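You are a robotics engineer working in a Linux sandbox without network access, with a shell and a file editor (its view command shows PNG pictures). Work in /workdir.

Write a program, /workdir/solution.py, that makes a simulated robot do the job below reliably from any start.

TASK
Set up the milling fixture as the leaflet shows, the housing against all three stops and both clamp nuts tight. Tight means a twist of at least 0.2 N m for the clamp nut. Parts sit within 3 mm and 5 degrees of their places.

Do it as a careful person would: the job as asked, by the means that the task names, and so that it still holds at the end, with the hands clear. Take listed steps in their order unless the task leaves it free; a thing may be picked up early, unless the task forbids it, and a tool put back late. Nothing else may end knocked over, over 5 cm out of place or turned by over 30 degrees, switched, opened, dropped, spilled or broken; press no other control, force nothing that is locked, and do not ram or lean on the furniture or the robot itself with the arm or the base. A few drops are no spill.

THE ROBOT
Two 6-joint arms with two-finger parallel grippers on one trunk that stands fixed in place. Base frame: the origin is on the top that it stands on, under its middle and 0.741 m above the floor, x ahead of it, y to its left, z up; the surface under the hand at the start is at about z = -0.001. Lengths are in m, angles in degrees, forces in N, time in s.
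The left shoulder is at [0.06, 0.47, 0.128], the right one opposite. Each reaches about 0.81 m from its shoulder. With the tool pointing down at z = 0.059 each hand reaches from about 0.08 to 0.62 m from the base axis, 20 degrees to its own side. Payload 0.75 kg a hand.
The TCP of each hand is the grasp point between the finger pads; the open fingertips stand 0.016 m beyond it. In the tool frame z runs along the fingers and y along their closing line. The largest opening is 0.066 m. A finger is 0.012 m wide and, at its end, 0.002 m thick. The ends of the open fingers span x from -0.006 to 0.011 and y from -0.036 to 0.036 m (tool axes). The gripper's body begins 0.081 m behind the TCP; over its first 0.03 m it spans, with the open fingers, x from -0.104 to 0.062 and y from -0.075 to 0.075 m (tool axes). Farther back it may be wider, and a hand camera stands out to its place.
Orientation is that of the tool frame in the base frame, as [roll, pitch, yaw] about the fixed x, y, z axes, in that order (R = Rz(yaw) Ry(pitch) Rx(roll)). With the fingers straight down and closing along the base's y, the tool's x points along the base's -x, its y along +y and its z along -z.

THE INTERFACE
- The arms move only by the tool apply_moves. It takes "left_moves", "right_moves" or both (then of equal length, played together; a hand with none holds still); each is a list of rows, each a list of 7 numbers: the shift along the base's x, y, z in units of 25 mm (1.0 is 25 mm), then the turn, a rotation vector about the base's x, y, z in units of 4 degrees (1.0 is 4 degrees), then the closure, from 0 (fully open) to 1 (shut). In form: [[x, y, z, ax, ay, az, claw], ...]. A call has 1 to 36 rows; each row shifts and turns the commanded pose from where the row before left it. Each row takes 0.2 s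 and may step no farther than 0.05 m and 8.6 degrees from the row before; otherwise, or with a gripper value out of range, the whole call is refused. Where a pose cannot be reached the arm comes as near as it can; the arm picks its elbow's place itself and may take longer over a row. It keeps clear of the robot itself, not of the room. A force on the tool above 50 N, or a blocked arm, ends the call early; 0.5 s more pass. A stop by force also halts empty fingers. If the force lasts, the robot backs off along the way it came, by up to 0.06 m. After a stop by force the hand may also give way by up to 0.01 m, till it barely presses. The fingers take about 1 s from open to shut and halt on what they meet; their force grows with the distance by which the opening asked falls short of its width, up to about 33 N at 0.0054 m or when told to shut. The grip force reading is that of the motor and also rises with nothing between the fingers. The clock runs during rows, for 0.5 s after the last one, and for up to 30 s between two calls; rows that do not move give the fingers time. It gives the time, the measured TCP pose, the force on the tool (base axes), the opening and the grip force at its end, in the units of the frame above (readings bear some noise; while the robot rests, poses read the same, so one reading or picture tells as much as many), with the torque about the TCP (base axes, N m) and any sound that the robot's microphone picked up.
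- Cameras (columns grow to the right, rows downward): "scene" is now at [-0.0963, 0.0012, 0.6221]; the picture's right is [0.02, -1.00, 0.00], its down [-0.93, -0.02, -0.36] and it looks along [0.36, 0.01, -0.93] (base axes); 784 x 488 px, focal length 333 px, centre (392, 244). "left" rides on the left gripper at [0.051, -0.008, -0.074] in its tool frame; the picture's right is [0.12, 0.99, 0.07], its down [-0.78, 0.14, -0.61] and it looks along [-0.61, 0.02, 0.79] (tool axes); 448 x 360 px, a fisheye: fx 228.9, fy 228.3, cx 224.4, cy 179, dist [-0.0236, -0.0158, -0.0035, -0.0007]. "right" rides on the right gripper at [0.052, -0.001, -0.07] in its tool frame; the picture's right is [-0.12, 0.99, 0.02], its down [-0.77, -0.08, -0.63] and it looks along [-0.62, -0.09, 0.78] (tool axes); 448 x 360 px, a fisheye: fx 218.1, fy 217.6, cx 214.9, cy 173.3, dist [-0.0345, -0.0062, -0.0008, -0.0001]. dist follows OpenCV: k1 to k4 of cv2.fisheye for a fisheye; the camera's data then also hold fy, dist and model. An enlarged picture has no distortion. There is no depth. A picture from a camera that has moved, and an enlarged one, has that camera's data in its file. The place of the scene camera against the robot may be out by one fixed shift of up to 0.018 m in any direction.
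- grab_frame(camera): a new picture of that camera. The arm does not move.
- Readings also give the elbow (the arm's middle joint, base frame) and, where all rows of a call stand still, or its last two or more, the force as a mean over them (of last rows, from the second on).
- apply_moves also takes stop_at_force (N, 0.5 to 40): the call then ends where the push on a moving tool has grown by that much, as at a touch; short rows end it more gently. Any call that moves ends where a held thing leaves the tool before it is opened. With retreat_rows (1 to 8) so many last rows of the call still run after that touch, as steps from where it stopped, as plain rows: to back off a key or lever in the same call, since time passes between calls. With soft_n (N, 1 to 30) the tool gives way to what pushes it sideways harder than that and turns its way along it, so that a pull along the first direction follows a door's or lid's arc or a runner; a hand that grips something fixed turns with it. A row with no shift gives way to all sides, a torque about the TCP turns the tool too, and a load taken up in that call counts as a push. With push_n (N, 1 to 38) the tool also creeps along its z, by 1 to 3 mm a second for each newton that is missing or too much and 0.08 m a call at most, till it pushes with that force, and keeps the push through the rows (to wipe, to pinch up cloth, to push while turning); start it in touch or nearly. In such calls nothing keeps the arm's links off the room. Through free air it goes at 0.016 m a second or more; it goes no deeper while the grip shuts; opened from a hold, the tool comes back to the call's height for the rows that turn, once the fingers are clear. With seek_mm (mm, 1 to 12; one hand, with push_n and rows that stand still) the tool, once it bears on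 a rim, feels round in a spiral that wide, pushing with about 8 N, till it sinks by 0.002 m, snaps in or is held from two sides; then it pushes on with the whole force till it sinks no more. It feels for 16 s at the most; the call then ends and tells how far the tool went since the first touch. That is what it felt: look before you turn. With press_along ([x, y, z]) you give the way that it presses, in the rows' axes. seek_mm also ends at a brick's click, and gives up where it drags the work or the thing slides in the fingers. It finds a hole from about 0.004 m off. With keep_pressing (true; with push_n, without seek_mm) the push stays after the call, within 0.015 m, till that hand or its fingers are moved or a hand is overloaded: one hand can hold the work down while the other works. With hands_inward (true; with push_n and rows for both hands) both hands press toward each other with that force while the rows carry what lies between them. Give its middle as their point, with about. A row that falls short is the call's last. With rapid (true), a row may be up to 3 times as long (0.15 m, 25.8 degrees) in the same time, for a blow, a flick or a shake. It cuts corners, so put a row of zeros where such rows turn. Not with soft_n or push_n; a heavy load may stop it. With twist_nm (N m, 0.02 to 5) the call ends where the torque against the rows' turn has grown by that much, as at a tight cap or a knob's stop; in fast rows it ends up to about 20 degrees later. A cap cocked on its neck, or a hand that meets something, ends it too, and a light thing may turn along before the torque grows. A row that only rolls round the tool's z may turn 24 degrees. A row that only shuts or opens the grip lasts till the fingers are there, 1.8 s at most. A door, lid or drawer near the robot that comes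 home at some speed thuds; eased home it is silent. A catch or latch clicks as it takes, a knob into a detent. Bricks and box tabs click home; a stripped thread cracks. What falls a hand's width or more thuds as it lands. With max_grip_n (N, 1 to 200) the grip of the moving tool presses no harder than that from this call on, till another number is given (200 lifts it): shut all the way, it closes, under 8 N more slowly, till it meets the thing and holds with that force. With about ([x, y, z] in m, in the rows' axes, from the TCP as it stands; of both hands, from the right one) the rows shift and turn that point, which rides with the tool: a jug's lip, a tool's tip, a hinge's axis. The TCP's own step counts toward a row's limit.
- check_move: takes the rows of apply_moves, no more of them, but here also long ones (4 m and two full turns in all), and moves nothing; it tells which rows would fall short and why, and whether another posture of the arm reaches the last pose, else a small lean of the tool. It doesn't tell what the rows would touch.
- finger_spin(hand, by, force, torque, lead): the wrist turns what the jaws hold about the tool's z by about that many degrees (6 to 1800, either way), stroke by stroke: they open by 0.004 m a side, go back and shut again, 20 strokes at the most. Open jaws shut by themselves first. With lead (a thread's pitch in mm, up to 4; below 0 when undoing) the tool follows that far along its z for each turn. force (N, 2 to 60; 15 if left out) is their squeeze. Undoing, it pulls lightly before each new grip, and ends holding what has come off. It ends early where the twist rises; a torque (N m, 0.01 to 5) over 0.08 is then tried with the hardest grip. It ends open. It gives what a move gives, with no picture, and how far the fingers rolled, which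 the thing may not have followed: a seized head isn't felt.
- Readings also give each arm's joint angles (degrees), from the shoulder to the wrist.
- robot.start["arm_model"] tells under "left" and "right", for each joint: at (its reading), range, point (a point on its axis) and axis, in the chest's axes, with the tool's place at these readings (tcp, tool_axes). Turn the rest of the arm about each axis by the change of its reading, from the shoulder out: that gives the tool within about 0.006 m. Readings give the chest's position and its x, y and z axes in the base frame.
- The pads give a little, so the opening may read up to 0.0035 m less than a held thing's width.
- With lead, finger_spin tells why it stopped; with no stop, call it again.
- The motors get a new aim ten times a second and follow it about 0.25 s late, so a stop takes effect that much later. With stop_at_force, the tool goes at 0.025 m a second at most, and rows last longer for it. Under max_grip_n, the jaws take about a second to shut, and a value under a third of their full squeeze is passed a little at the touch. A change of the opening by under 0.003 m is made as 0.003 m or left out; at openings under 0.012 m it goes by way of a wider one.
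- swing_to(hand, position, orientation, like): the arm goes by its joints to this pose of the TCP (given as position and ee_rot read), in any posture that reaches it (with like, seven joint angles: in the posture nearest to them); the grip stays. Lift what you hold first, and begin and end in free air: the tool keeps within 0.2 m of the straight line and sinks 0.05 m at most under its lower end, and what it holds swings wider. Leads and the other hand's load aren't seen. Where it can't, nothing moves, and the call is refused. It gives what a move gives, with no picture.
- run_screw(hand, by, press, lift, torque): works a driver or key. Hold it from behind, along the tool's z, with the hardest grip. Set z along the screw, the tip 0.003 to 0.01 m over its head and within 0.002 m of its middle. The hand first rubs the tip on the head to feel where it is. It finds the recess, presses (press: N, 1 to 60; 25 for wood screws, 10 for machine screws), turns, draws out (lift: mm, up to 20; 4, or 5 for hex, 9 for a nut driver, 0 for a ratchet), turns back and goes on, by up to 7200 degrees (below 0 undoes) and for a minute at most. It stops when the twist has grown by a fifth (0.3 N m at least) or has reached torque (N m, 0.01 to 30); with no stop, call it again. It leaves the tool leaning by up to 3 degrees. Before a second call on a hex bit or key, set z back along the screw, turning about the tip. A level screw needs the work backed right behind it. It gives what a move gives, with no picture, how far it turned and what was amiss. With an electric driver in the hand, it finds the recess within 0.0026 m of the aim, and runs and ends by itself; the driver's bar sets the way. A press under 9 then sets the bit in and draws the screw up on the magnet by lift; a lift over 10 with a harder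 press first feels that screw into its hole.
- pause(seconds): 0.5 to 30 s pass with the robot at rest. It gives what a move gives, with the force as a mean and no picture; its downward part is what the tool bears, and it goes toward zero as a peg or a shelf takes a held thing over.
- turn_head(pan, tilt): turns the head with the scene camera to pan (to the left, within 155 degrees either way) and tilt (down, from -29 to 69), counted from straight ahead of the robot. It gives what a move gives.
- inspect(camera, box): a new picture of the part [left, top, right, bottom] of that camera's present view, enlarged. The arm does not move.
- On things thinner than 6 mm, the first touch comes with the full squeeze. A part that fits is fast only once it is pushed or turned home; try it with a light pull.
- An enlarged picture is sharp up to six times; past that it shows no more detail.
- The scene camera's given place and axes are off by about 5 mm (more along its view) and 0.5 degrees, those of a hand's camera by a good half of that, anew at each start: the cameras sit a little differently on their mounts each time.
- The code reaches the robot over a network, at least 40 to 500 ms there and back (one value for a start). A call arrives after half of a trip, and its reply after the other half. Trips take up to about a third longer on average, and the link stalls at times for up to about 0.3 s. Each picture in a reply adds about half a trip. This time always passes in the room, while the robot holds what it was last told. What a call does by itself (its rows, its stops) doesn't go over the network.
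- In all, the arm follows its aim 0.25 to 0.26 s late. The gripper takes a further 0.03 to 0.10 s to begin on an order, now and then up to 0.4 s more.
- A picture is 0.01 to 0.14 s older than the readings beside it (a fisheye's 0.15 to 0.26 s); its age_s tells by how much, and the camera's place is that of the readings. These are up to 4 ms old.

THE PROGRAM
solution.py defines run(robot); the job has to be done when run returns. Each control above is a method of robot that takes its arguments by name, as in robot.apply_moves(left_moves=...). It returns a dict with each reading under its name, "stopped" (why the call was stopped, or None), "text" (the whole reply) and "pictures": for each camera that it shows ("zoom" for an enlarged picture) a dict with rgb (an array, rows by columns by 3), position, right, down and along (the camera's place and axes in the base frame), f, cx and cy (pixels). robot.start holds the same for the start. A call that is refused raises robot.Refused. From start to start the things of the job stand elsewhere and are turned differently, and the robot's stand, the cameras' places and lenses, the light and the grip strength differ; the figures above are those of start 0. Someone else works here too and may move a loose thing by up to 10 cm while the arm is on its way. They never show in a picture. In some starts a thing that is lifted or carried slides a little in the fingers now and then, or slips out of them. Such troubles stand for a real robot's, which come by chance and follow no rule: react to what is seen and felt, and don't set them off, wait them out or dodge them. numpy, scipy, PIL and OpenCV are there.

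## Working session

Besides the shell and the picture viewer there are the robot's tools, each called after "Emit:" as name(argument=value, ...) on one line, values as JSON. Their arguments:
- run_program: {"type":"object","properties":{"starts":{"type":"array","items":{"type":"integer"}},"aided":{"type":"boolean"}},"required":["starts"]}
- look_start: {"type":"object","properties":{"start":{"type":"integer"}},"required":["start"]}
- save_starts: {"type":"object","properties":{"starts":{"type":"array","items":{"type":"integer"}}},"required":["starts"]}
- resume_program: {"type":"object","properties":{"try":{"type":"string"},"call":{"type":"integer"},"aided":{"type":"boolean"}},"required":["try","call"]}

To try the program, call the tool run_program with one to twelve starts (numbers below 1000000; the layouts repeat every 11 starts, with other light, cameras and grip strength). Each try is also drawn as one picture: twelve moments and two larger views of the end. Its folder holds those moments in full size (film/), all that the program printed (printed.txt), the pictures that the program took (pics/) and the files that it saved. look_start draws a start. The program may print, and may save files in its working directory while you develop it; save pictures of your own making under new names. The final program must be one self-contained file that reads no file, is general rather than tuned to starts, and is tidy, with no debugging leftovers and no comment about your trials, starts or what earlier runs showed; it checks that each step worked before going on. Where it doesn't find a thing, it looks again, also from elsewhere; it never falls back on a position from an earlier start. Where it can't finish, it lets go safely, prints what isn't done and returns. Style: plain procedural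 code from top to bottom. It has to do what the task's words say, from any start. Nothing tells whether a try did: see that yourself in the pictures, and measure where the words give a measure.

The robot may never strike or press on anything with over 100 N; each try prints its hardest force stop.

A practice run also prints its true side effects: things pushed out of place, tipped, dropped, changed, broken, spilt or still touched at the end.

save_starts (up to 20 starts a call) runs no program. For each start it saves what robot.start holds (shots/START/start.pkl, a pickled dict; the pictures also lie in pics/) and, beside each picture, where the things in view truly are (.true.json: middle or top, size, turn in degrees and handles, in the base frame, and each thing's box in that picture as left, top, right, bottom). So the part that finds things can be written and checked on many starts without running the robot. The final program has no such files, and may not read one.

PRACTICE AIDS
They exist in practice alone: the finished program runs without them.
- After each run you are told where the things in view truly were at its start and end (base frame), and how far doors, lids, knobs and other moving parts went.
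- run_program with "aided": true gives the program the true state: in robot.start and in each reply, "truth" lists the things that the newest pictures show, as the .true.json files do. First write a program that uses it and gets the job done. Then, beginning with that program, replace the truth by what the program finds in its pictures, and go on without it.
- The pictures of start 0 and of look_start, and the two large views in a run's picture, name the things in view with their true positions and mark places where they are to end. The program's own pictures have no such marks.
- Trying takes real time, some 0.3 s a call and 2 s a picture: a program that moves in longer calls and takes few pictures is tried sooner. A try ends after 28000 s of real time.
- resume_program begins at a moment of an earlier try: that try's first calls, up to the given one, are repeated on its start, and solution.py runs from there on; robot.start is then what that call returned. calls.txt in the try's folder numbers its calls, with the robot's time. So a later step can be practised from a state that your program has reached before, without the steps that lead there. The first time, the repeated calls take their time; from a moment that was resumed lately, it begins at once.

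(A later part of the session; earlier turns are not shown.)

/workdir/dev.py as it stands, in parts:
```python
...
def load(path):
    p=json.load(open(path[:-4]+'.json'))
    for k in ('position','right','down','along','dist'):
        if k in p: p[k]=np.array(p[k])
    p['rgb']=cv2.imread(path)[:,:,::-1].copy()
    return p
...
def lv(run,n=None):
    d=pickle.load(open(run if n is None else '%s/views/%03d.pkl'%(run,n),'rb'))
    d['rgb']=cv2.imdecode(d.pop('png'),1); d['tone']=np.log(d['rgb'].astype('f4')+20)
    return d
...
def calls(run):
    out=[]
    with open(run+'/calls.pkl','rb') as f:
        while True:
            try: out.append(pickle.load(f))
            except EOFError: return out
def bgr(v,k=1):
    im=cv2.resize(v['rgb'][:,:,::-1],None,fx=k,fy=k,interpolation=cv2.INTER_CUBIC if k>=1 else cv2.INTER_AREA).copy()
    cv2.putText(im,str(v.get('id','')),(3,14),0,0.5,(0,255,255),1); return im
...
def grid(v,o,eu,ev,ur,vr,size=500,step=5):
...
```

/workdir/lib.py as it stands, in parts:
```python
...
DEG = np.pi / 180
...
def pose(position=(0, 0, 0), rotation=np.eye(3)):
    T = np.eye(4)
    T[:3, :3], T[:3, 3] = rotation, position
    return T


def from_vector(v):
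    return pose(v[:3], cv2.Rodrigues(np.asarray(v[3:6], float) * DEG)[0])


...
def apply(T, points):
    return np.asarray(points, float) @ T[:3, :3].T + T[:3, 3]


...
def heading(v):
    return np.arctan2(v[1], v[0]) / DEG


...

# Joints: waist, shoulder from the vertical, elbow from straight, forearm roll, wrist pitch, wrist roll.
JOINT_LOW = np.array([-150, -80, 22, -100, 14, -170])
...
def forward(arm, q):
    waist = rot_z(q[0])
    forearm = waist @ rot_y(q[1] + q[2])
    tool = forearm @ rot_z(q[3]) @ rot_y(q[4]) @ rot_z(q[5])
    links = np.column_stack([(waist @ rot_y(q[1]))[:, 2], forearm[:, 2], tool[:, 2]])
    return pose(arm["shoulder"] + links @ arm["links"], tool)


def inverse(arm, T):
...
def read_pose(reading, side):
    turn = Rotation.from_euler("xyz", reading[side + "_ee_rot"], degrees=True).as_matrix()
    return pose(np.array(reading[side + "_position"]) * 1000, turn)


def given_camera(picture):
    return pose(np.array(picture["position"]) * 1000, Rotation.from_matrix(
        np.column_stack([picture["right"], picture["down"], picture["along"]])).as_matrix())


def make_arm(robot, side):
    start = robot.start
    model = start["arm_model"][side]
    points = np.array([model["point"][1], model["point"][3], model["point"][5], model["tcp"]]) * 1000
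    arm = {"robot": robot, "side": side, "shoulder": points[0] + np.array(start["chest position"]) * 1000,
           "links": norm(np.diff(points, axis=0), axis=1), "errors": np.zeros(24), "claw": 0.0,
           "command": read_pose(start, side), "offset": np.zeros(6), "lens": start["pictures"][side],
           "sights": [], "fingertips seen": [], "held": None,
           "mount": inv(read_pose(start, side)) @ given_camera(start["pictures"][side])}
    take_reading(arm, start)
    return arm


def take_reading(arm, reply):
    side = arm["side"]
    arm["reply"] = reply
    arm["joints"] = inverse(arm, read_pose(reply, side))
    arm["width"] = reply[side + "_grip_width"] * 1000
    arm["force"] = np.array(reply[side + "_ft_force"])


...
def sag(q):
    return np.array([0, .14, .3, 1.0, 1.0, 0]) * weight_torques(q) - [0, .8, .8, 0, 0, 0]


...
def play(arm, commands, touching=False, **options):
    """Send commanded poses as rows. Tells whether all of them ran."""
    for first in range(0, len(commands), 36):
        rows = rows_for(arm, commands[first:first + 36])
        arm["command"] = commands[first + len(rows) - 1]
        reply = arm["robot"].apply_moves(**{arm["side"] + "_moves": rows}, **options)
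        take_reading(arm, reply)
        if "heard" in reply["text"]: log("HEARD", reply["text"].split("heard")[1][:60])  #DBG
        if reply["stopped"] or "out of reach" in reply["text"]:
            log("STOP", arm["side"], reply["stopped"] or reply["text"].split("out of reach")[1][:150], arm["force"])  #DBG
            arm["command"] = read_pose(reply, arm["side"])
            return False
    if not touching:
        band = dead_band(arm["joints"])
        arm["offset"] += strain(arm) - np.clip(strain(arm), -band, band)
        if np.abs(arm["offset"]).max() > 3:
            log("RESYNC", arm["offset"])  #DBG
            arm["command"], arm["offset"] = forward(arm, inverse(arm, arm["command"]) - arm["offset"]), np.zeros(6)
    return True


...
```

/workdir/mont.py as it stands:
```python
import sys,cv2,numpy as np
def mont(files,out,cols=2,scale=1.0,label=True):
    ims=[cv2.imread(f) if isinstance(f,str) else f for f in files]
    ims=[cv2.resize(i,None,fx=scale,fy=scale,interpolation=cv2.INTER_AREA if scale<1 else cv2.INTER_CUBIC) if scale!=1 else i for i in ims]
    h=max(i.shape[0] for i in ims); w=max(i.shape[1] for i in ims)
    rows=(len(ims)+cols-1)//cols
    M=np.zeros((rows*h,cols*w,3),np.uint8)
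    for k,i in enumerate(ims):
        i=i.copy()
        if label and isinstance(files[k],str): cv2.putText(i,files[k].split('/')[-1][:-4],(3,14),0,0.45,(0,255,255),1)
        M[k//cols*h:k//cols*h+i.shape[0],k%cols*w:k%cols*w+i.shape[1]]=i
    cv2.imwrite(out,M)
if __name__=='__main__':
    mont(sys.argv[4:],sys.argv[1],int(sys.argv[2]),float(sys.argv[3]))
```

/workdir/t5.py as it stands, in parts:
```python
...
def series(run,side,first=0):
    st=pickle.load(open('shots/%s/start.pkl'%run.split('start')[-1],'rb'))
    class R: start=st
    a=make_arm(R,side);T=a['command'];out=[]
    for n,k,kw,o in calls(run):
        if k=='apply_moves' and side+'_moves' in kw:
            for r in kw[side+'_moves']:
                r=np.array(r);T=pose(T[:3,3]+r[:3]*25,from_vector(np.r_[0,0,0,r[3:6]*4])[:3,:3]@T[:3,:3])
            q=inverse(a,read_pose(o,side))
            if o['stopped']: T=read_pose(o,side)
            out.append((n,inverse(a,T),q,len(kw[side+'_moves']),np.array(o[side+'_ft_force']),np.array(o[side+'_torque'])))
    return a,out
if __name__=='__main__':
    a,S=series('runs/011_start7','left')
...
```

View /workdir/v/a.png

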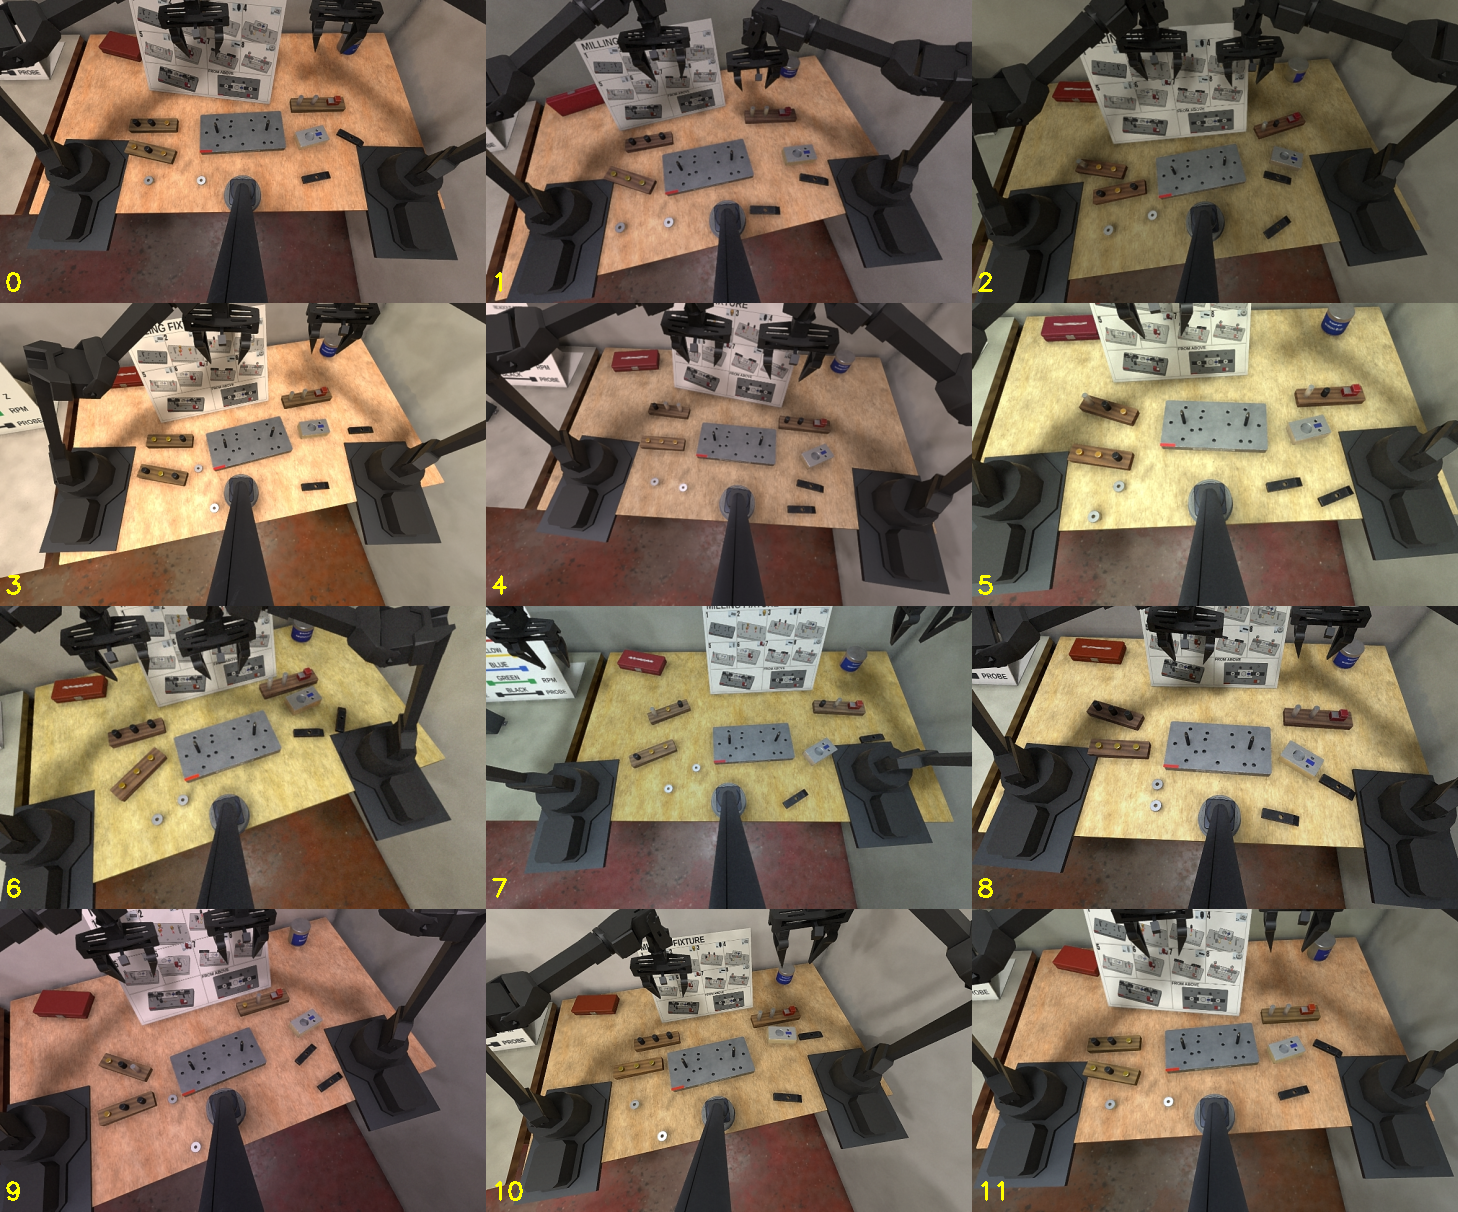

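```bash
cd /workdir && cat > t13.py <<'EOF'
from dev import *
from lib import *
ims=[]
for s in range(11):
    p=pickle.load(open(f'shots/{s}/start.pkl','rb'))['pictures']['scene'];v=dict(p,pose=given_camera(p))
    a=grid(v,(0,0,-741),(0,-1,0),(1,0,0),(500,850),(-400,200),size=420,step=50)
    b=grid(v,(0,0,-4),(0,-1,0),(1,0,0),(400,750),(-150,550),size=420,step=50)
    cv2.putText(a,str(s),(5,410),0,.8,(0,255,255),2)
    ims.append(np.hstack([a[:418],b[:418]]))
mont(ims,'v/a.png',4)
EOF
python3 t13.py
```

```text
(no output)
```

View /workdir/v/a.png

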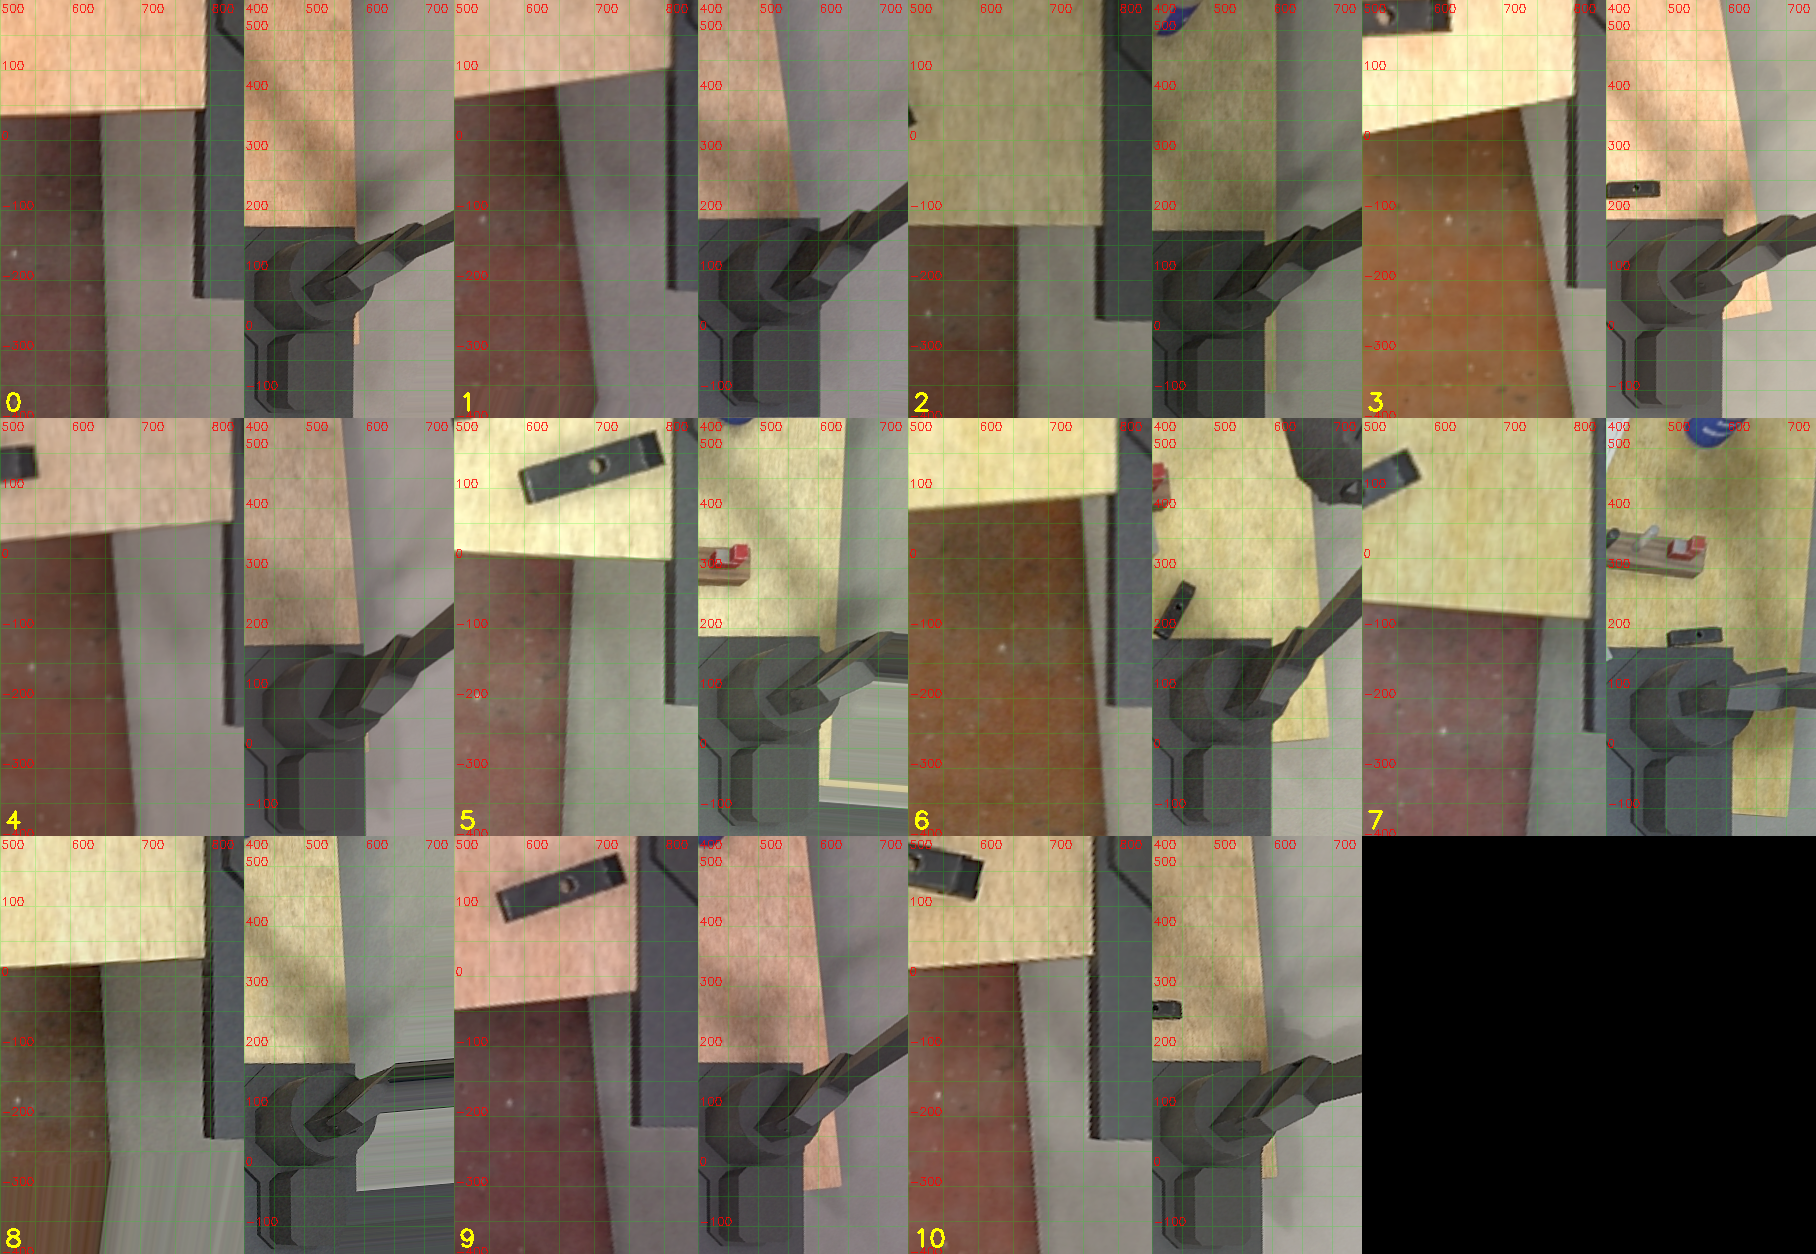

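```bash
cd /workdir && grep -v "calibration view\|survey\|checkpoint" runs/016_start2/log.txt | sed -n '1,14p;48,108p' | cut -c1-190
```

```text
[2 3s] fingers left [ 2.26  0.08 -5.23] 0.67
[4 7s] fingers right [4.02 0.65 0.28] 0.92
[7 8s] adjust rms 0.04 max 0.08 plate [155.65   7.32  18.39] -85.91 len 270.56 table -2.86
[8 8s] leaflet 0.36 [296.16  53.7   -2.86] -89.93
[11 15s] adjust rms 0.04 max 0.13 plate [153.     2.48  17.24] -85.90 len 268.65 table -3.87
[24 35s] RESYNC [-0.35 -0.87  2.3   1.23 -3.42 -0.17]
[35 49s] adjust rms 0.45 max 1.22 plate [149.89   2.54  19.47] -85.89 len 264.72 table -1.33
[40 58s] adjust rms 0.43 max 1.22 plate [153.04   2.61  19.25] -85.57 len 264.74 table -1.55
[44 66s] RESYNC [ 0.41 -0.45  1.62  0.21 -3.12 -0.57]
[64 93s] adjust rms 0.51 max 1.47 plate [155.35   1.86  17.93] -85.33 len 264.87 table -2.88
[67 99s] leaflet 0.60 [288.56  57.09  -2.88] -90.47
[75 99s] plan rest pad [184.89 265.2   16.04] -> [-38.  18.   0.   0.] left cost 8.13 lean 0.00 [-59.   3. 128.  -3.  47.  46.] [-76.  36.  81.  -3.  61.  -5.]
[78 117s] look rest pad 0.71 [-1.04 -0.85  0.03] 0.00 TRUE[ 4.1 -2.3 -0.6] tilt 0/0.0
[80 119s] look rest pad 0.70 [-0.18  0.02  0.08] 0.00 TRUE[ 4.3 -2.4 -0.7] tilt 0/0.0
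[152 209s] look rest pad 0.75 [-0.17  0.07  0.12] 0.00 TRUE[ 3.6 -1.2 -0.8] tilt 0/0.0
[155 213s]    . settled 3 [-0.37  0.38  0.99]
[159 217s]    . settled 3 [0.02 0.01 0.47]
[160 218s] gripped -1.44 [-0.22  0.24  0.12  0.09  0.67  0.04] [-0.8  0.6 -1. ]
[165 227s] held 0.58 [ 0.29 -0.03  0.03  0.    0.06  0.  ] loose 0.64 [ 1.29 -0.05  0.5   0.01 -4.57 -0.  ] TRUE[ 0.6 -2.  -2. ] tilt 0/0.3 
[166 227s] plate 0.71 [ 0.22 -0.09 -0.04] -0.09 z 0.24
[168 229s] held 0.64 [ 0.14 -0.01  0.02 -0.    0.09 -0.  ] loose 0.65 [-1.77  0.01  2.66  0.01  2.87 -0.  ] TRUE[ 0.7 -1.8 -2.3] tilt 0/0.6 
[169 229s] plate 0.67 [-0.16  0.28 -0.02] 0.10 z 0.22
[172 234s]    . settled 3 [0.16 0.14 0.9 ]
[173 235s]    . feel [-0.19 -1.91 13.8 ] 6.41 [-1.1  4.8  7.2]
[173 235s] MISSED 1 13.80
[175 237s] held 0.66 [ 0.07  0.    0.02 -0.01  0.16 -0.  ] loose 0.65 [-1.87  0.02  2.55  0.03  2.66 -0.  ] TRUE[ 1.  -2.2 -2.8] tilt 2/2.1 
[176 237s] plate 0.69 [0.27 0.2  0.19] -0.00 z 0.41
[183 245s]    . settled 7 [-0.4   0.06  1.32]
[184 246s]    . feel [ 1.12 -5.08 13.67] 6.74 [-1.2  3.3 10.7]
[184 246s] MISSED 2 13.67
[186 249s] held 0.60 [-0.06 -0.01  0.01  0.    0.05 -0.  ] loose 0.62 [ 0.49 -0.03  0.86  0.01 -4.69 -0.  ] TRUE[ 0.5 -2.4 -1.8] tilt 2/2.2 
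[187 249s] plate 0.69 [ 0.11 -0.18 -0.01] -0.04 z 0.40
[189 252s]    . settled 2 [-0.01  0.32  0.48]
[190 254s]    . feel [-0.18  0.11 10.06] 2.23 [-0.1 -1.8  1.5]
[191 255s]    . feel [-0.37  0.24  7.76] 2.92 [-0.4 -2.1  1.4]
[192 256s]    . home [-0.49  0.22  1.54] [-0.4 -2.6  5.5]
[193 257s]    . home [-0.49 -0.01  1.52] [ 0.1 -1.3 11.4]
[194 258s]    . home [-0.56 -0.01  1.47] [-0.5  0.8 14.8]
[196 260s]    . let go [0.09 1.37 0.15]
[199 264s] look rest pad 0.70 [0.66 0.09 0.05] 0.00 TRUE[ 0.2 -2.  -0.9] tilt 0/0.0
[199 264s] placed rest pad [-0.07  0.11  0.05]
[201 264s] plan stop pin [120.48 199.13  16.04] -> [-34.  38.   0.   0.] left cost 2.16 lean 0.00 [-77.   9. 120.  -3.  49.  13.] [-73.  36.  79.  -3.  62. -63.]
[204 270s] look stop pin 0.55 [-1.06 -1.   -0.04] 0.00 TRUE[ 3.6 -1.1 -0.2] tilt 0/0.0
[206 273s] look stop pin 0.53 [-0.1   0.72 -0.1 ] 0.00 TRUE[ 3.7 -1.9 -0.1] tilt 0/0.0
[208 275s]    . settled 2 [-0.02 -1.35  2.44]
[213 281s]    . settled 4 [ 0.46 -0.22  0.89]
[214 282s] gripped -1.37 [-0.2  -0.54  0.95  0.07  1.5   0.06] [-0.1  1.8 -0.4]
[219 291s] held 0.41 [ 0.12 -0.01  0.    0.01 -0.03  0.  ] loose 0.59 [ 0.29 -0.06  2.97 -0.05 -3.53  0.  ] TRUE[ 2.4 -2.  -3.9] tilt 0/0.5 SLID
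[220 291s] plate 0.70 [-0.61  0.13 -0.05] 0.08 z 0.35
[222 294s] held 0.56 [ 0.05 -0.01  0.   -0.01 -0.02  0.  ] loose 0.56 [-1.   -0.03  0.98 -0.07  2.12 -0.  ] TRUE[ 1.2 -2.5 -0.6] tilt 4/0.8 
[223 294s] plate 0.68 [0.07 0.12 0.11] 0.01 z 0.47
[226 298s]    . settled 3 [ 0.41 -0.06  0.94]
[227 300s]    . feel [-0.93 -2.66 11.87] 4.50 [-0.4  4.6  7.3]
[227 300s] MISSED 1 11.87
[229 303s] held 0.56 [-0.01  0.02 -0.01 -0.03 -0.02  0.  ] loose 0.51 [-5.45  0.17  6.65 -0.05  8.06 -0.  ] TRUE[ 0.9 -2.  -1.3] tilt 5/2.8 
[230 303s] plate 0.70 [ 0.19 -0.06  0.18] 0.03 z 0.65
[234 308s]    . settled 4 [-0.09 -0.05 -0.77]
[235 310s]    . feel [-0.85 -0.94 11.77] 2.71 [0.2 0.6 3.9]
[236 311s]    . feel [-0.28 -1.53 11.4 ] 5.31 [-0.3  4.   4.2]
[236 311s] MISSED 2 11.40
[238 313s] held 0.55 [ 0.05 -0.01 -0.   -0.03 -0.   -0.  ] loose 0.44 [-12.01   0.02  14.56  -0.01  20.39  -0.  ] TRUE[ 1.7 -2.6 -0.7] tilt 5/2.7 
[239 313s] plate 0.70 [ 0.14 -0.01 -0.08] -0.02 z 0.56
[245 320s]    . settled 6 [-0.14  0.1  -0.13]
[246 322s]    . feel [ 0.74 -0.69 10.41] 1.94 [-1.8  1.6  0. ]
[247 323s]    . feel [ 0.61 -1.11  7.92] 2.44 [ 0.3 -2.7  0.4]
[248 324s]    . home [ 0.58 -1.06  3.55] [-1.8  1.2  6. ]
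[249 325s]    . home [ 0.48 -1.06  3.55] [-1.5  1.6  8.1]
[250 326s]    . home [ 0.49 -1.16  3.45] [-1.1  1.9 15.2]
[252 329s]    . let go [-0.62  2.31 -0.87]
[255 332s] look stop pin 0.60 [-0.6   0.7  -0.08] 0.00 TRUE[ 1.4 -2.5 -1.6] tilt 0/0.0
[255 332s] placed stop pin [ 0.45 -0.15 -0.08]
[257 332s]    . refused [196.32 -24.44  42.26] [72. 39. 76.  0. 66. 23.] right hand would fall short: row 2, 3, 4 (row 2: the arm would meet the other arm; short by 0.046 m and 5.0 degrees; 
[258 332s]    . refused [196.94 -25.11  42.26] [72. 39. 76.  0. 66. 38.] right hand would fall short: row 2, 3, 4 (row 2: the arm would meet the other arm; short by 0.067 m and 5.0 degrees; 
[259 332s]    . refused [197.36 -25.93  42.26] [72. 39. 76.  0. 66. 53.] right hand would fall short: row 2, 3, 4 (row 2: the arm would meet the other arm; short by 0.074 m and 4.0 degrees; 
[263 332s]    . refused [195.56 -23.94  42.26] [72. 39. 76.  0. 66.  8.] right hand would fall short: row 2, 3, 4 (row 2: the arm would meet the other arm; short by 0.064 m and 10.0 degrees;
```

```bash
cd /workdir && cat t5.py; cat > t14.py <<'EOF'
from dev import *
from lib import *
import sys
def replay(run):
    st=int(run.split('start')[1])
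    class R: start=pickle.load(open('shots/%s/start.pkl'%st,'rb'))
    A={h:make_arm(R,h) for h in('left','right')}
    for n,k,kw,r in calls(run):
        if k!='apply_moves': continue
        h='left' if 'left_moves' in kw else 'right';a=A[h];C=a['command'];c0=inverse(a,C);q0=a['joints'];cs=[]
        for row in kw[h+'_moves']:
            C=pose(C[:3,3]+np.array(row[:3])*25,from_vector([0,0,0,*(np.array(row[3:6])*4)])[:3,:3]@C[:3,:3]);cs.append(inverse(a,C))
        a['command']=C;take_reading(a,r)
        yield n,h,a,c0,np.array(cs),q0,a['joints'],r
        if r['stopped'] or 'out of reach' in r['text']: a['command']=read_pose(r,h)
if __name__=='__main__':
    run=sys.argv[1];R=[tuple(map(int,a.split('-'))) for a in sys.argv[2:]]
    for n,h,a,c0,cs,q0,q,r in replay(run):
        if any(lo<=n<=hi for lo,hi in R): print(n,len(cs),'dc',cs[-1]-c0,'dq',q-q0,'lead',cs[-1]-q+sag(q),a['force'])
EOF
python3 t14.py runs/016_start2 167-174 177-191 224-227 128-137
```

```text
from dev import *
from lib import *
import sys
def series(run,side,first=0):
    st=pickle.load(open('shots/%s/start.pkl'%run.split('start')[-1],'rb'))
    class R: start=st
    a=make_arm(R,side);T=a['command'];out=[]
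    for n,k,kw,o in calls(run):
        if k=='apply_moves' and side+'_moves' in kw:
            for r in kw[side+'_moves']:
                r=np.array(r);T=pose(T[:3,3]+r[:3]*25,from_vector(np.r_[0,0,0,r[3:6]*4])[:3,:3]@T[:3,:3])
            q=inverse(a,read_pose(o,side))
            if o['stopped']: T=read_pose(o,side)
            out.append((n,inverse(a,T),q,len(kw[side+'_moves']),np.array(o[side+'_ft_force']),np.array(o[side+'_torque'])))
    return a,out
if __name__=='__main__':
    a,S=series('runs/011_start7','left')
    for p,c in zip(S,S[1:]):
        if 62<c[0]<96 or 123<c[0]<137: print('%3d %2d'%(c[0],c[3]),' | '.join('%5.2f %5.2f %5.2f'%(np.clip(c[1][j]-p[1][j],-9,9),np.clip(c[2][j]-p[2][j],-9,9),c[1][j]-c[2][j]) for j in range(5)))
128 1 dc [-0.1   1.18 -1.34  0.11  0.48 -0.11] dq [-0.02  1.02 -0.74  0.06  0.42 -0.05] lead [-1.01  1.07  0.61  1.65 -2.48 -1.91] [-0.7  4.1  2.4]
129 1 dc [-0.05  0.47 -1.07 -0.02  0.71 -0.02] dq [-0.05  0.52 -0.85 -0.05  0.55 -0.04] lead [-1.01  1.03  0.39  1.69 -2.32 -1.89] [-1.   3.9  1.3]
130 1 dc [ 0.    0.22 -0.59 -0.01  0.52  0.02] dq [-0.09  0.44 -0.51  0.1   0.28 -0.14] lead [-0.92  0.82  0.31  1.58 -2.09 -1.73] [-0.4  4.   0. ]
131 1 dc [ 0.03 -1.13 -0.34  0.    0.51  0.05] dq [-0.07 -0.01 -0.86  0.02  1.01 -0.11] lead [-0.82 -0.3   0.84  1.56 -2.59 -1.58] [-0.3  1.3 -1.6]
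132 1 dc [ 0.52 -0.09  0.52 -0.   -0.06  0.08] dq [ 0.19 -0.01 -0.   -0.25 -0.19 -0.01] lead [-0.48 -0.38  1.36  1.81 -2.46 -1.49] [-0.4 -3.9  0.1]
133 1 dc [ 0.03 -0.2   0.34  0.01 -0.26  0.02] dq [ 0.09  0.   -0.05  0.    0.04 -0.01] lead [-0.54 -0.58  1.74  1.82 -2.76 -1.46] [ 0.3 -3.5 -0.6]
134 1 dc [-0.04 -0.21  0.36  0.   -0.14 -0.05] dq [ 0.04 -0.1   0.59  0.   -0.34  0.05] lead [-0.62 -0.69  1.51  1.82 -2.56 -1.56] [ 1.9 -4.7 -1.3]
135 1 dc [-0.47 -0.02 -0.81  0.01  0.2  -0.18] dq [-0.02  0.05 -0.17  0.01  0.26 -0.03] lead [-1.07 -0.76  0.87  1.81 -2.62 -1.71] [-0.6  1.1 -2.6]
136 1 dc [-0.06  0.03 -0.19 -0.01  0.22 -0.05] dq [-0.02 -0.03  0.03 -0.    0.   -0.02] lead [-1.11 -0.71  0.66  1.8  -2.4  -1.74] [ 0.   0.1 -1.9]
137 5 dc [ 0.01  2.18 -0.04 -0.03  0.04  0.02] dq [-0.26  0.42  0.01  0.17 -0.17 -0.42] lead [-0.84  1.05  0.6   1.61 -2.19 -1.3 ] [1.2 2.1 1.3]
167 5 dc [-0.09  1.1   2.13  0.04 -3.01 -0.66] dq [-0.09  1.    2.45  0.   -3.27 -0.46] lead [-0.63  1.27  0.39  1.4  -0.83 -1.27] [ 0.7 -1.1  1.7]
170 1 dc [-0.01  0.88 -1.1  -0.    0.16  0.02] dq [-0.05  0.54 -0.05  0.03 -0.2  -0.05] lead [-0.59  1.61 -0.66  1.37 -0.47 -1.2 ] [-0.3  3.8  1.2]
171 1 dc [ 0.03  0.23 -0.66 -0.01  0.55  0.04] dq [ 0.04  0.48 -0.45 -0.06  0.38  0.04] lead [-0.6   1.36 -0.87  1.42 -0.3  -1.19] [-1.1  5.5 -1. ]
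172 1 dc [ 0.01  0.01 -0.8  -0.01  0.79  0.04] dq [-0.    0.   -0.82 -0.    0.72  0.07] lead [-0.59  1.37 -0.85  1.42 -0.23 -1.22] [-1.5  6.1 -1.6]
173 3 dc [ 0.    1.16 -0.03 -0.01  0.03  0.01] dq [-0.05  0.44 -0.68  0.04  0.52 -0.38] lead [-0.53  2.09 -0.2   1.37 -0.72 -0.83] [-1.1  4.8  7.2]
174 8 dc [ 0.   -2.25 -1.24  0.01  1.46 -0.13] dq [ 0.1   0.01 -0.69  0.05  1.08  0.04] lead [-0.63 -0.18 -0.75  1.33 -0.34 -1.  ] [-0.1 -0.2 -2.8]
177 1 dc [-0.    1.92 -0.49 -0.01  0.15  0.  ] dq [-0.07  0.18 -0.11 -0.1  -0.06 -0.05] lead [-0.56  1.56 -1.13  1.43 -0.13 -0.95] [-0.5  5.6 -1.7]
178 1 dc [ 0.65  0.07 -0.13  0.    0.05  0.09] dq [ 0.33  0.17 -0.21  0.11  0.13 -0.  ] lead [-0.23  1.46 -1.05  1.31 -0.21 -0.86] [-2.   5.3  0.1]
179 1 dc [-0.6   0.03 -0.06 -0.01  0.04 -0.41] dq [-0.01 -0.05  0.09 -0.01 -0.15 -0.3 ] lead [-0.83  1.54 -1.19  1.31 -0.01 -0.96] [-0.7  4.5 -0.5]
180 1 dc [-0.2  -0.01  0.02 -0.01  0.   -0.29] dq [-0.35  0.02 -0.04 -0.    0.01 -0.25] lead [-0.68  1.5  -1.12  1.3  -0.02 -1.01] [-0.6  2.8 -0.7]
181 1 dc [ 0.56 -0.04  0.87 -0.01 -0.05  0.22] dq [ 0.06  0.17 -0.15 -0.04  0.59  0.05] lead [-0.18  1.29 -0.11  1.34 -0.66 -0.83] [-1.4  1.3  0.9]
182 1 dc [ 0.04  0.59 -1.42  0.01  0.37  0.05] dq [-0.    0.48 -0.44  0.13  0.24 -0.14] lead [-0.13  1.4  -1.09  1.22 -0.54 -0.64] [-1.7  7.9  0.1]
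183 1 dc [ 0.    0.29 -0.61 -0.01  0.5   0.02] dq [ 0.04  0.15 -0.52 -0.01  0.28  0.03] lead [-0.17  1.55 -1.18  1.22 -0.31 -0.65] [-1.5  6.3 -0.4]
184 2 dc [ 0.    0.82 -0.02 -0.01  0.03  0.  ] dq [-0.03  0.47 -0.82 -0.02  0.15 -0.03] lead [-0.14  1.9  -0.38  1.22 -0.43 -0.62] [-1.2  3.3 10.7]
185 8 dc [ 0.   -2.24 -1.4   0.02  1.1   0.04] dq [ 0.08 -0.37 -0.85 -0.14  0.74  0.08] lead [-0.22  0.04 -0.92  1.39 -0.06 -0.66] [ 0.3 -3.8 -1.9]
188 1 dc [-0.02 -0.83  3.17  0.   -1.6  -0.07] dq [-0.01 -0.81  2.5   0.02 -1.29 -0.06] lead [-0.23  0.   -0.26  1.37 -0.38 -0.67] [ 0.8 -6.7 -0.7]
189 1 dc [ 0.01 -0.04  0.24  0.   -0.18  0.01] dq [ 0.02 -0.04  0.35 -0.01 -0.41  0.04] lead [-0.24  0.   -0.38  1.38 -0.15 -0.7 ] [ 1.3 -7.3 -0.4]
190 6 dc [ 0.01  2.34 -0.08 -0.03  0.05  0.01] dq [-0.04  0.52  0.   -0.06 -0.02 -0.03] lead [-0.19  1.82 -0.46  1.41 -0.08 -0.66] [-0.1 -1.8  1.5]
191 1 dc [ 0.04  0.34 -0.01  0.01  0.01  0.03] dq [-0.02  0.1   0.27 -0.   -0.37 -0.  ] lead [-0.13  2.06 -0.74  1.43  0.3  -0.63] [-0.4 -2.1  1.4]
224 1 dc [-0.64  1.09 -1.32 -0.01  0.07 -0.18] dq [-0.04  1.06 -0.55 -0.09 -0.01  0.04] lead [-0.15  2.06 -1.54 -0.27  0.41  0.45] [-0.8  3.3 -0.5]
225 1 dc [-0.03 -0.84 -0.58  0.01  0.68 -0.07] dq [-0.15  0.11 -0.41  0.12  0.48 -0.02] lead [-0.03  1.12 -1.7  -0.39  0.6   0.4 ] [-1.1  2.3 -1.3]
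226 1 dc [ 0.04 -0.11 -0.33  0.01  0.44  0.01] dq [ 0.03 -0.01 -0.43 -0.02  0.58 -0.02] lead [-0.01  1.02 -1.59 -0.35  0.46  0.43] [-0.7  1.4 -2.1]
227 5 dc [ 0.    2.26 -0.05 -0.    0.04 -0.  ] dq [-0.13  0.76 -0.74 -0.07  0.46 -0.11] lead [ 0.12  2.53 -0.9  -0.28  0.04  0.54] [-0.4  4.6  7.3]
```

```bash
cd /workdir && python3 - <<'EOF'
from t14 import *
for n,h,a,c0,cs,q0,q,r in replay('runs/016_start2'):
    if 124<=n<=138 or 167<=n<=194:
        T=forward(a,q);p=apply(T,[3.5,0,32])-a['shoulder'];C=apply(a['command'],[3.5,0,32])-a['shoulder']
        print(n,'rad %.1f tan %.1f z %.1f'%(norm(p[:2]),heading(p)*DEG*500,p[2]+128),' cmd rad %.1f z %.1f'%(norm(C[:2]),C[2]+128),q[1:5],a['force'],np.array(r[h+'_torque']),r['t'])
EOF
sed -n '/^\[124/,/^\[140/p' runs/016_start2/log.txt | cut -c1-150
```

```text
125 rad 443.1 tan -708.6 z 24.9  cmd rad 446.1 z 15.3 [33.58 81.31 -1.97 64.11] [0.8 0.1 0.3] [ 0.06  0.   -0.09] 178.7
128 rad 444.2 tan -708.5 z 20.5  cmd rad 450.4 z 12.4 [34.59 80.57 -1.91 64.54] [-0.7  4.1  2.4] [ 0.04 -0.07 -0.02] 180.8
129 rad 446.3 tan -709.2 z 20.5  cmd rad 453.4 z 13.8 [35.11 79.72 -1.96 65.08] [-1.   3.9  1.3] [-0.02 -0.02 -0.09] 181.8
130 rad 447.5 tan -709.6 z 19.5  cmd rad 454.6 z 14.9 [35.55 79.21 -1.86 65.36] [-0.4  4.   0. ] [-0.04 -0.04 -0.03] 182.8
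131 rad 448.8 tan -710.2 z 23.7  cmd rad 456.8 z 25.5 [35.53 78.35 -1.84 66.37] [-0.3  1.3 -1.6] [-0.08  0.01 -0.03] 183.9
132 rad 449.6 tan -709.5 z 23.8  cmd rad 454.0 z 23.6 [35.53 78.34 -2.09 66.19] [-0.4 -3.9  0.1] [ 0.04 -0.04 -0.01] 184.9
133 rad 449.7 tan -708.8 z 24.0  cmd rad 453.3 z 23.6 [35.53 78.3  -2.09 66.23] [ 0.3 -3.5 -0.6] [ 0.07 -0.01 -0.02] 185.9
134 rad 447.6 tan -708.4 z 22.0  cmd rad 452.0 z 23.5 [35.43 78.89 -2.08 65.89] [ 1.9 -4.7 -1.3] [ 0.07 -0.04  0.01] 186.9
135 rad 447.6 tan -708.5 z 22.4  cmd rad 456.2 z 27.6 [35.48 78.72 -2.07 66.14] [-0.6  1.1 -2.6] [-0.07 -0.04 -0.03] 187.9
136 rad 447.4 tan -708.7 z 22.5  cmd rad 456.4 z 28.3 [35.45 78.75 -2.07 66.14] [ 0.   0.1 -1.9] [-0.06  0.01 -0.02] 188.9
137 rad 447.2 tan -710.3 z 19.2  cmd rad 452.4 z 11.2 [35.87 78.76 -1.9  65.97] [1.2 2.1 1.3] [ 0.07  0.   -0.04] 190.8
138 rad 446.9 tan -709.7 z 16.4  cmd rad 451.6 z 8.1 [36.18 78.83 -1.82 65.8 ] [ 0.2 -0.4  0.7] [-0.04  0.01  0.07] 191.9
167 rad 519.6 tan -697.4 z 26.2  cmd rad 521.2 z 18.3 [48.1  56.27 -2.41 74.47] [ 0.7 -1.1  1.7] [ 0.03  0.02 -0.03] 229.4
170 rad 519.7 tan -697.7 z 21.6  cmd rad 524.8 z 15.8 [48.64 56.22 -2.39 74.27] [-0.3  3.8  1.2] [-0.02 -0.04 -0.04] 231.5
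171 rad 519.7 tan -697.6 z 19.5  cmd rad 525.7 z 17.0 [49.13 55.76 -2.44 74.65] [-1.1  5.5 -1. ] [-0.05  0.01 -0.03] 232.5
172 rad 521.2 tan -697.6 z 23.6  cmd rad 526.7 z 21.1 [49.13 54.95 -2.45 75.37] [-1.5  6.1 -1.6] [-0.06  0.01 -0.02] 233.5
173 rad 521.9 tan -698.0 z 23.0  cmd rad 524.5 z 10.6 [49.58 54.26 -2.41 75.89] [-1.1  4.8  7.2] [-0.01 -0.02 -0.04] 234.9
174 rad 521.1 tan -697.0 z 26.4  cmd rad 529.2 z 37.7 [49.59 53.57 -2.36 76.97] [-0.1 -0.2 -2.8] [-0.03 -0.01 -0.05] 237.2
177 rad 521.7 tan -698.0 z 25.3  cmd rad 527.8 z 22.4 [49.77 53.46 -2.46 76.9 ] [-0.5  5.6 -1.7] [ 0.03 -0.04 -0.01] 239.2
178 rad 521.9 tan -694.7 z 24.8  cmd rad 528.2 z 22.4 [49.94 53.25 -2.35 77.03] [-2.   5.3  0.1] [-0.03  0.03  0.04] 240.2
179 rad 522.2 tan -694.8 z 24.8  cmd rad 528.2 z 22.5 [49.89 53.34 -2.36 76.88] [-0.7  4.5 -0.5] [ 0.    0.   -0.05] 241.2
180 rad 522.3 tan -697.9 z 24.8  cmd rad 528.1 z 22.5 [49.92 53.3  -2.36 76.89] [-0.6  2.8 -0.7] [ 0.03  0.03 -0.06] 242.2
181 rad 520.4 tan -697.6 z 24.1  cmd rad 523.9 z 18.5 [50.09 53.15 -2.41 77.48] [-1.4  1.3  0.9] [-0.05  0.   -0.06] 243.2
182 rad 520.8 tan -697.1 z 21.9  cmd rad 528.7 z 20.2 [50.57 52.71 -2.28 77.72] [-1.7  7.9  0.1] [-0.02  0.03 -0.06] 244.2
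183 rad 522.2 tan -696.7 z 23.2  cmd rad 529.3 z 20.6 [50.72 52.19 -2.28 78.  ] [-1.5  6.3 -0.4] [ 0.04  0.   -0.03] 245.1
184 rad 525.0 tan -697.0 z 23.0  cmd rad 527.7 z 13.2 [51.19 51.37 -2.3  78.14] [-1.2  3.3 10.7] [ 0.14 -0.02  0.03] 246.3
185 rad 527.0 tan -696.8 z 30.7  cmd rad 534.3 z 41.1 [50.82 50.52 -2.44 78.88] [ 0.3 -3.8 -1.9] [0.06 0.   0.05] 248.7
188 rad 520.8 tan -696.8 z 25.5  cmd rad 526.2 z 32.5 [50.01 53.02 -2.41 77.58] [ 0.8 -6.7 -0.7] [0.01 0.   0.03] 250.8
189 rad 520.7 tan -696.7 z 24.0  cmd rad 525.8 z 31.6 [49.96 53.37 -2.43 77.17] [ 1.3 -7.3 -0.4] [0.04 0.02 0.04] 251.8
190 rad 519.8 tan -697.3 z 19.3  cmd rad 521.6 z 10.6 [50.49 53.38 -2.49 77.15] [-0.1 -1.8  1.5] [0.04 0.05 0.01] 253.8
191 rad 519.6 tan -697.5 z 17.0  cmd rad 520.9 z 7.6 [50.59 53.65 -2.49 76.78] [-0.4 -2.1  1.4] [-0.04 -0.01  0.07] 254.7
192 rad 519.7 tan -697.7 z 10.8  cmd rad 521.5 z 0.7 [50.98 54.17 -2.6  75.88] [-0.4 -2.6  5.5] [ 0.06 -0.04 -0.02] 255.9
193 rad 520.0 tan -697.7 z 10.8  cmd rad 521.5 z -1.8 [50.94 54.23 -2.61 75.76] [ 0.1 -1.3 11.4] [ 0.08 -0.02 -0.02] 257.0
194 rad 520.0 tan -697.7 z 10.8  cmd rad 521.7 z -4.8 [50.68 54.71 -2.54 75.23] [-0.5  0.8 14.8] [ 0.11 -0.05 -0.03] 258.1
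[124 176s] plate 0.74 [-0.2   0.11 -0.21] 0.01 z 0.34
[126 179s] held 0.60 [ 0.07  0.04  0.01 -0.01  0.04  0.  ] loose 0.62 [ 1.22  0.07 -0.5   0.02 -4.57 -0.  ] TRUE[ 1.5 -1.  -1.4] tilt 1/1.0 
[127 179s] plate 0.70 [ 0.06 -0.02 -0.05] 0.01 z 0.28
[136 189s] not settled 9 [-0.33 -0.78  0.71] [ 0.   0.1 -1.9]
[137 191s]    . feel [-0.89 -0.63 11.2 ] 3.61 [1.2 2.1 1.3]
[138 192s]    . feel [-0.36 -0.22  8.45] 3.84 [ 0.2 -0.4  0.7]
[139 193s]    . home [-0.59 -0.16  1.48] [ 0.9 -2.4  1.8]
[140 194s]    . home [-0.7  -0.24  0.33] [ 1.  -1.8  9.4]
```

```bash
cd /workdir && grep -h "\] held" runs/016_start1/log.txt | cut -d' ' -f1 | tr -d '[' | tr '\n' ' '; echo;  grep -h "\] held" runs/016_start2/log.txt | cut -d' ' -f1 | tr -d '[' | tr '\n' ' '; python3 - <<'EOF'
from dev import *
ims=[bgr(lv('runs/016_start1',n),.75) for n in (96,198,379,459,492,529,564)]+[bgr(lv('runs/016_start2',n),.75) for n in (126,168,219,222,563)]
mont(ims,'v/a.png',4)
EOF
```

```text
93 96 129 132 160 163 195 198 228 231 239 250 280 283 333 335 376 379 456 459 489 492 526 529 561 564 
91 94 123 126 165 168 175 186 219 222 229 238 476 479 487 560 563 572 579 
```

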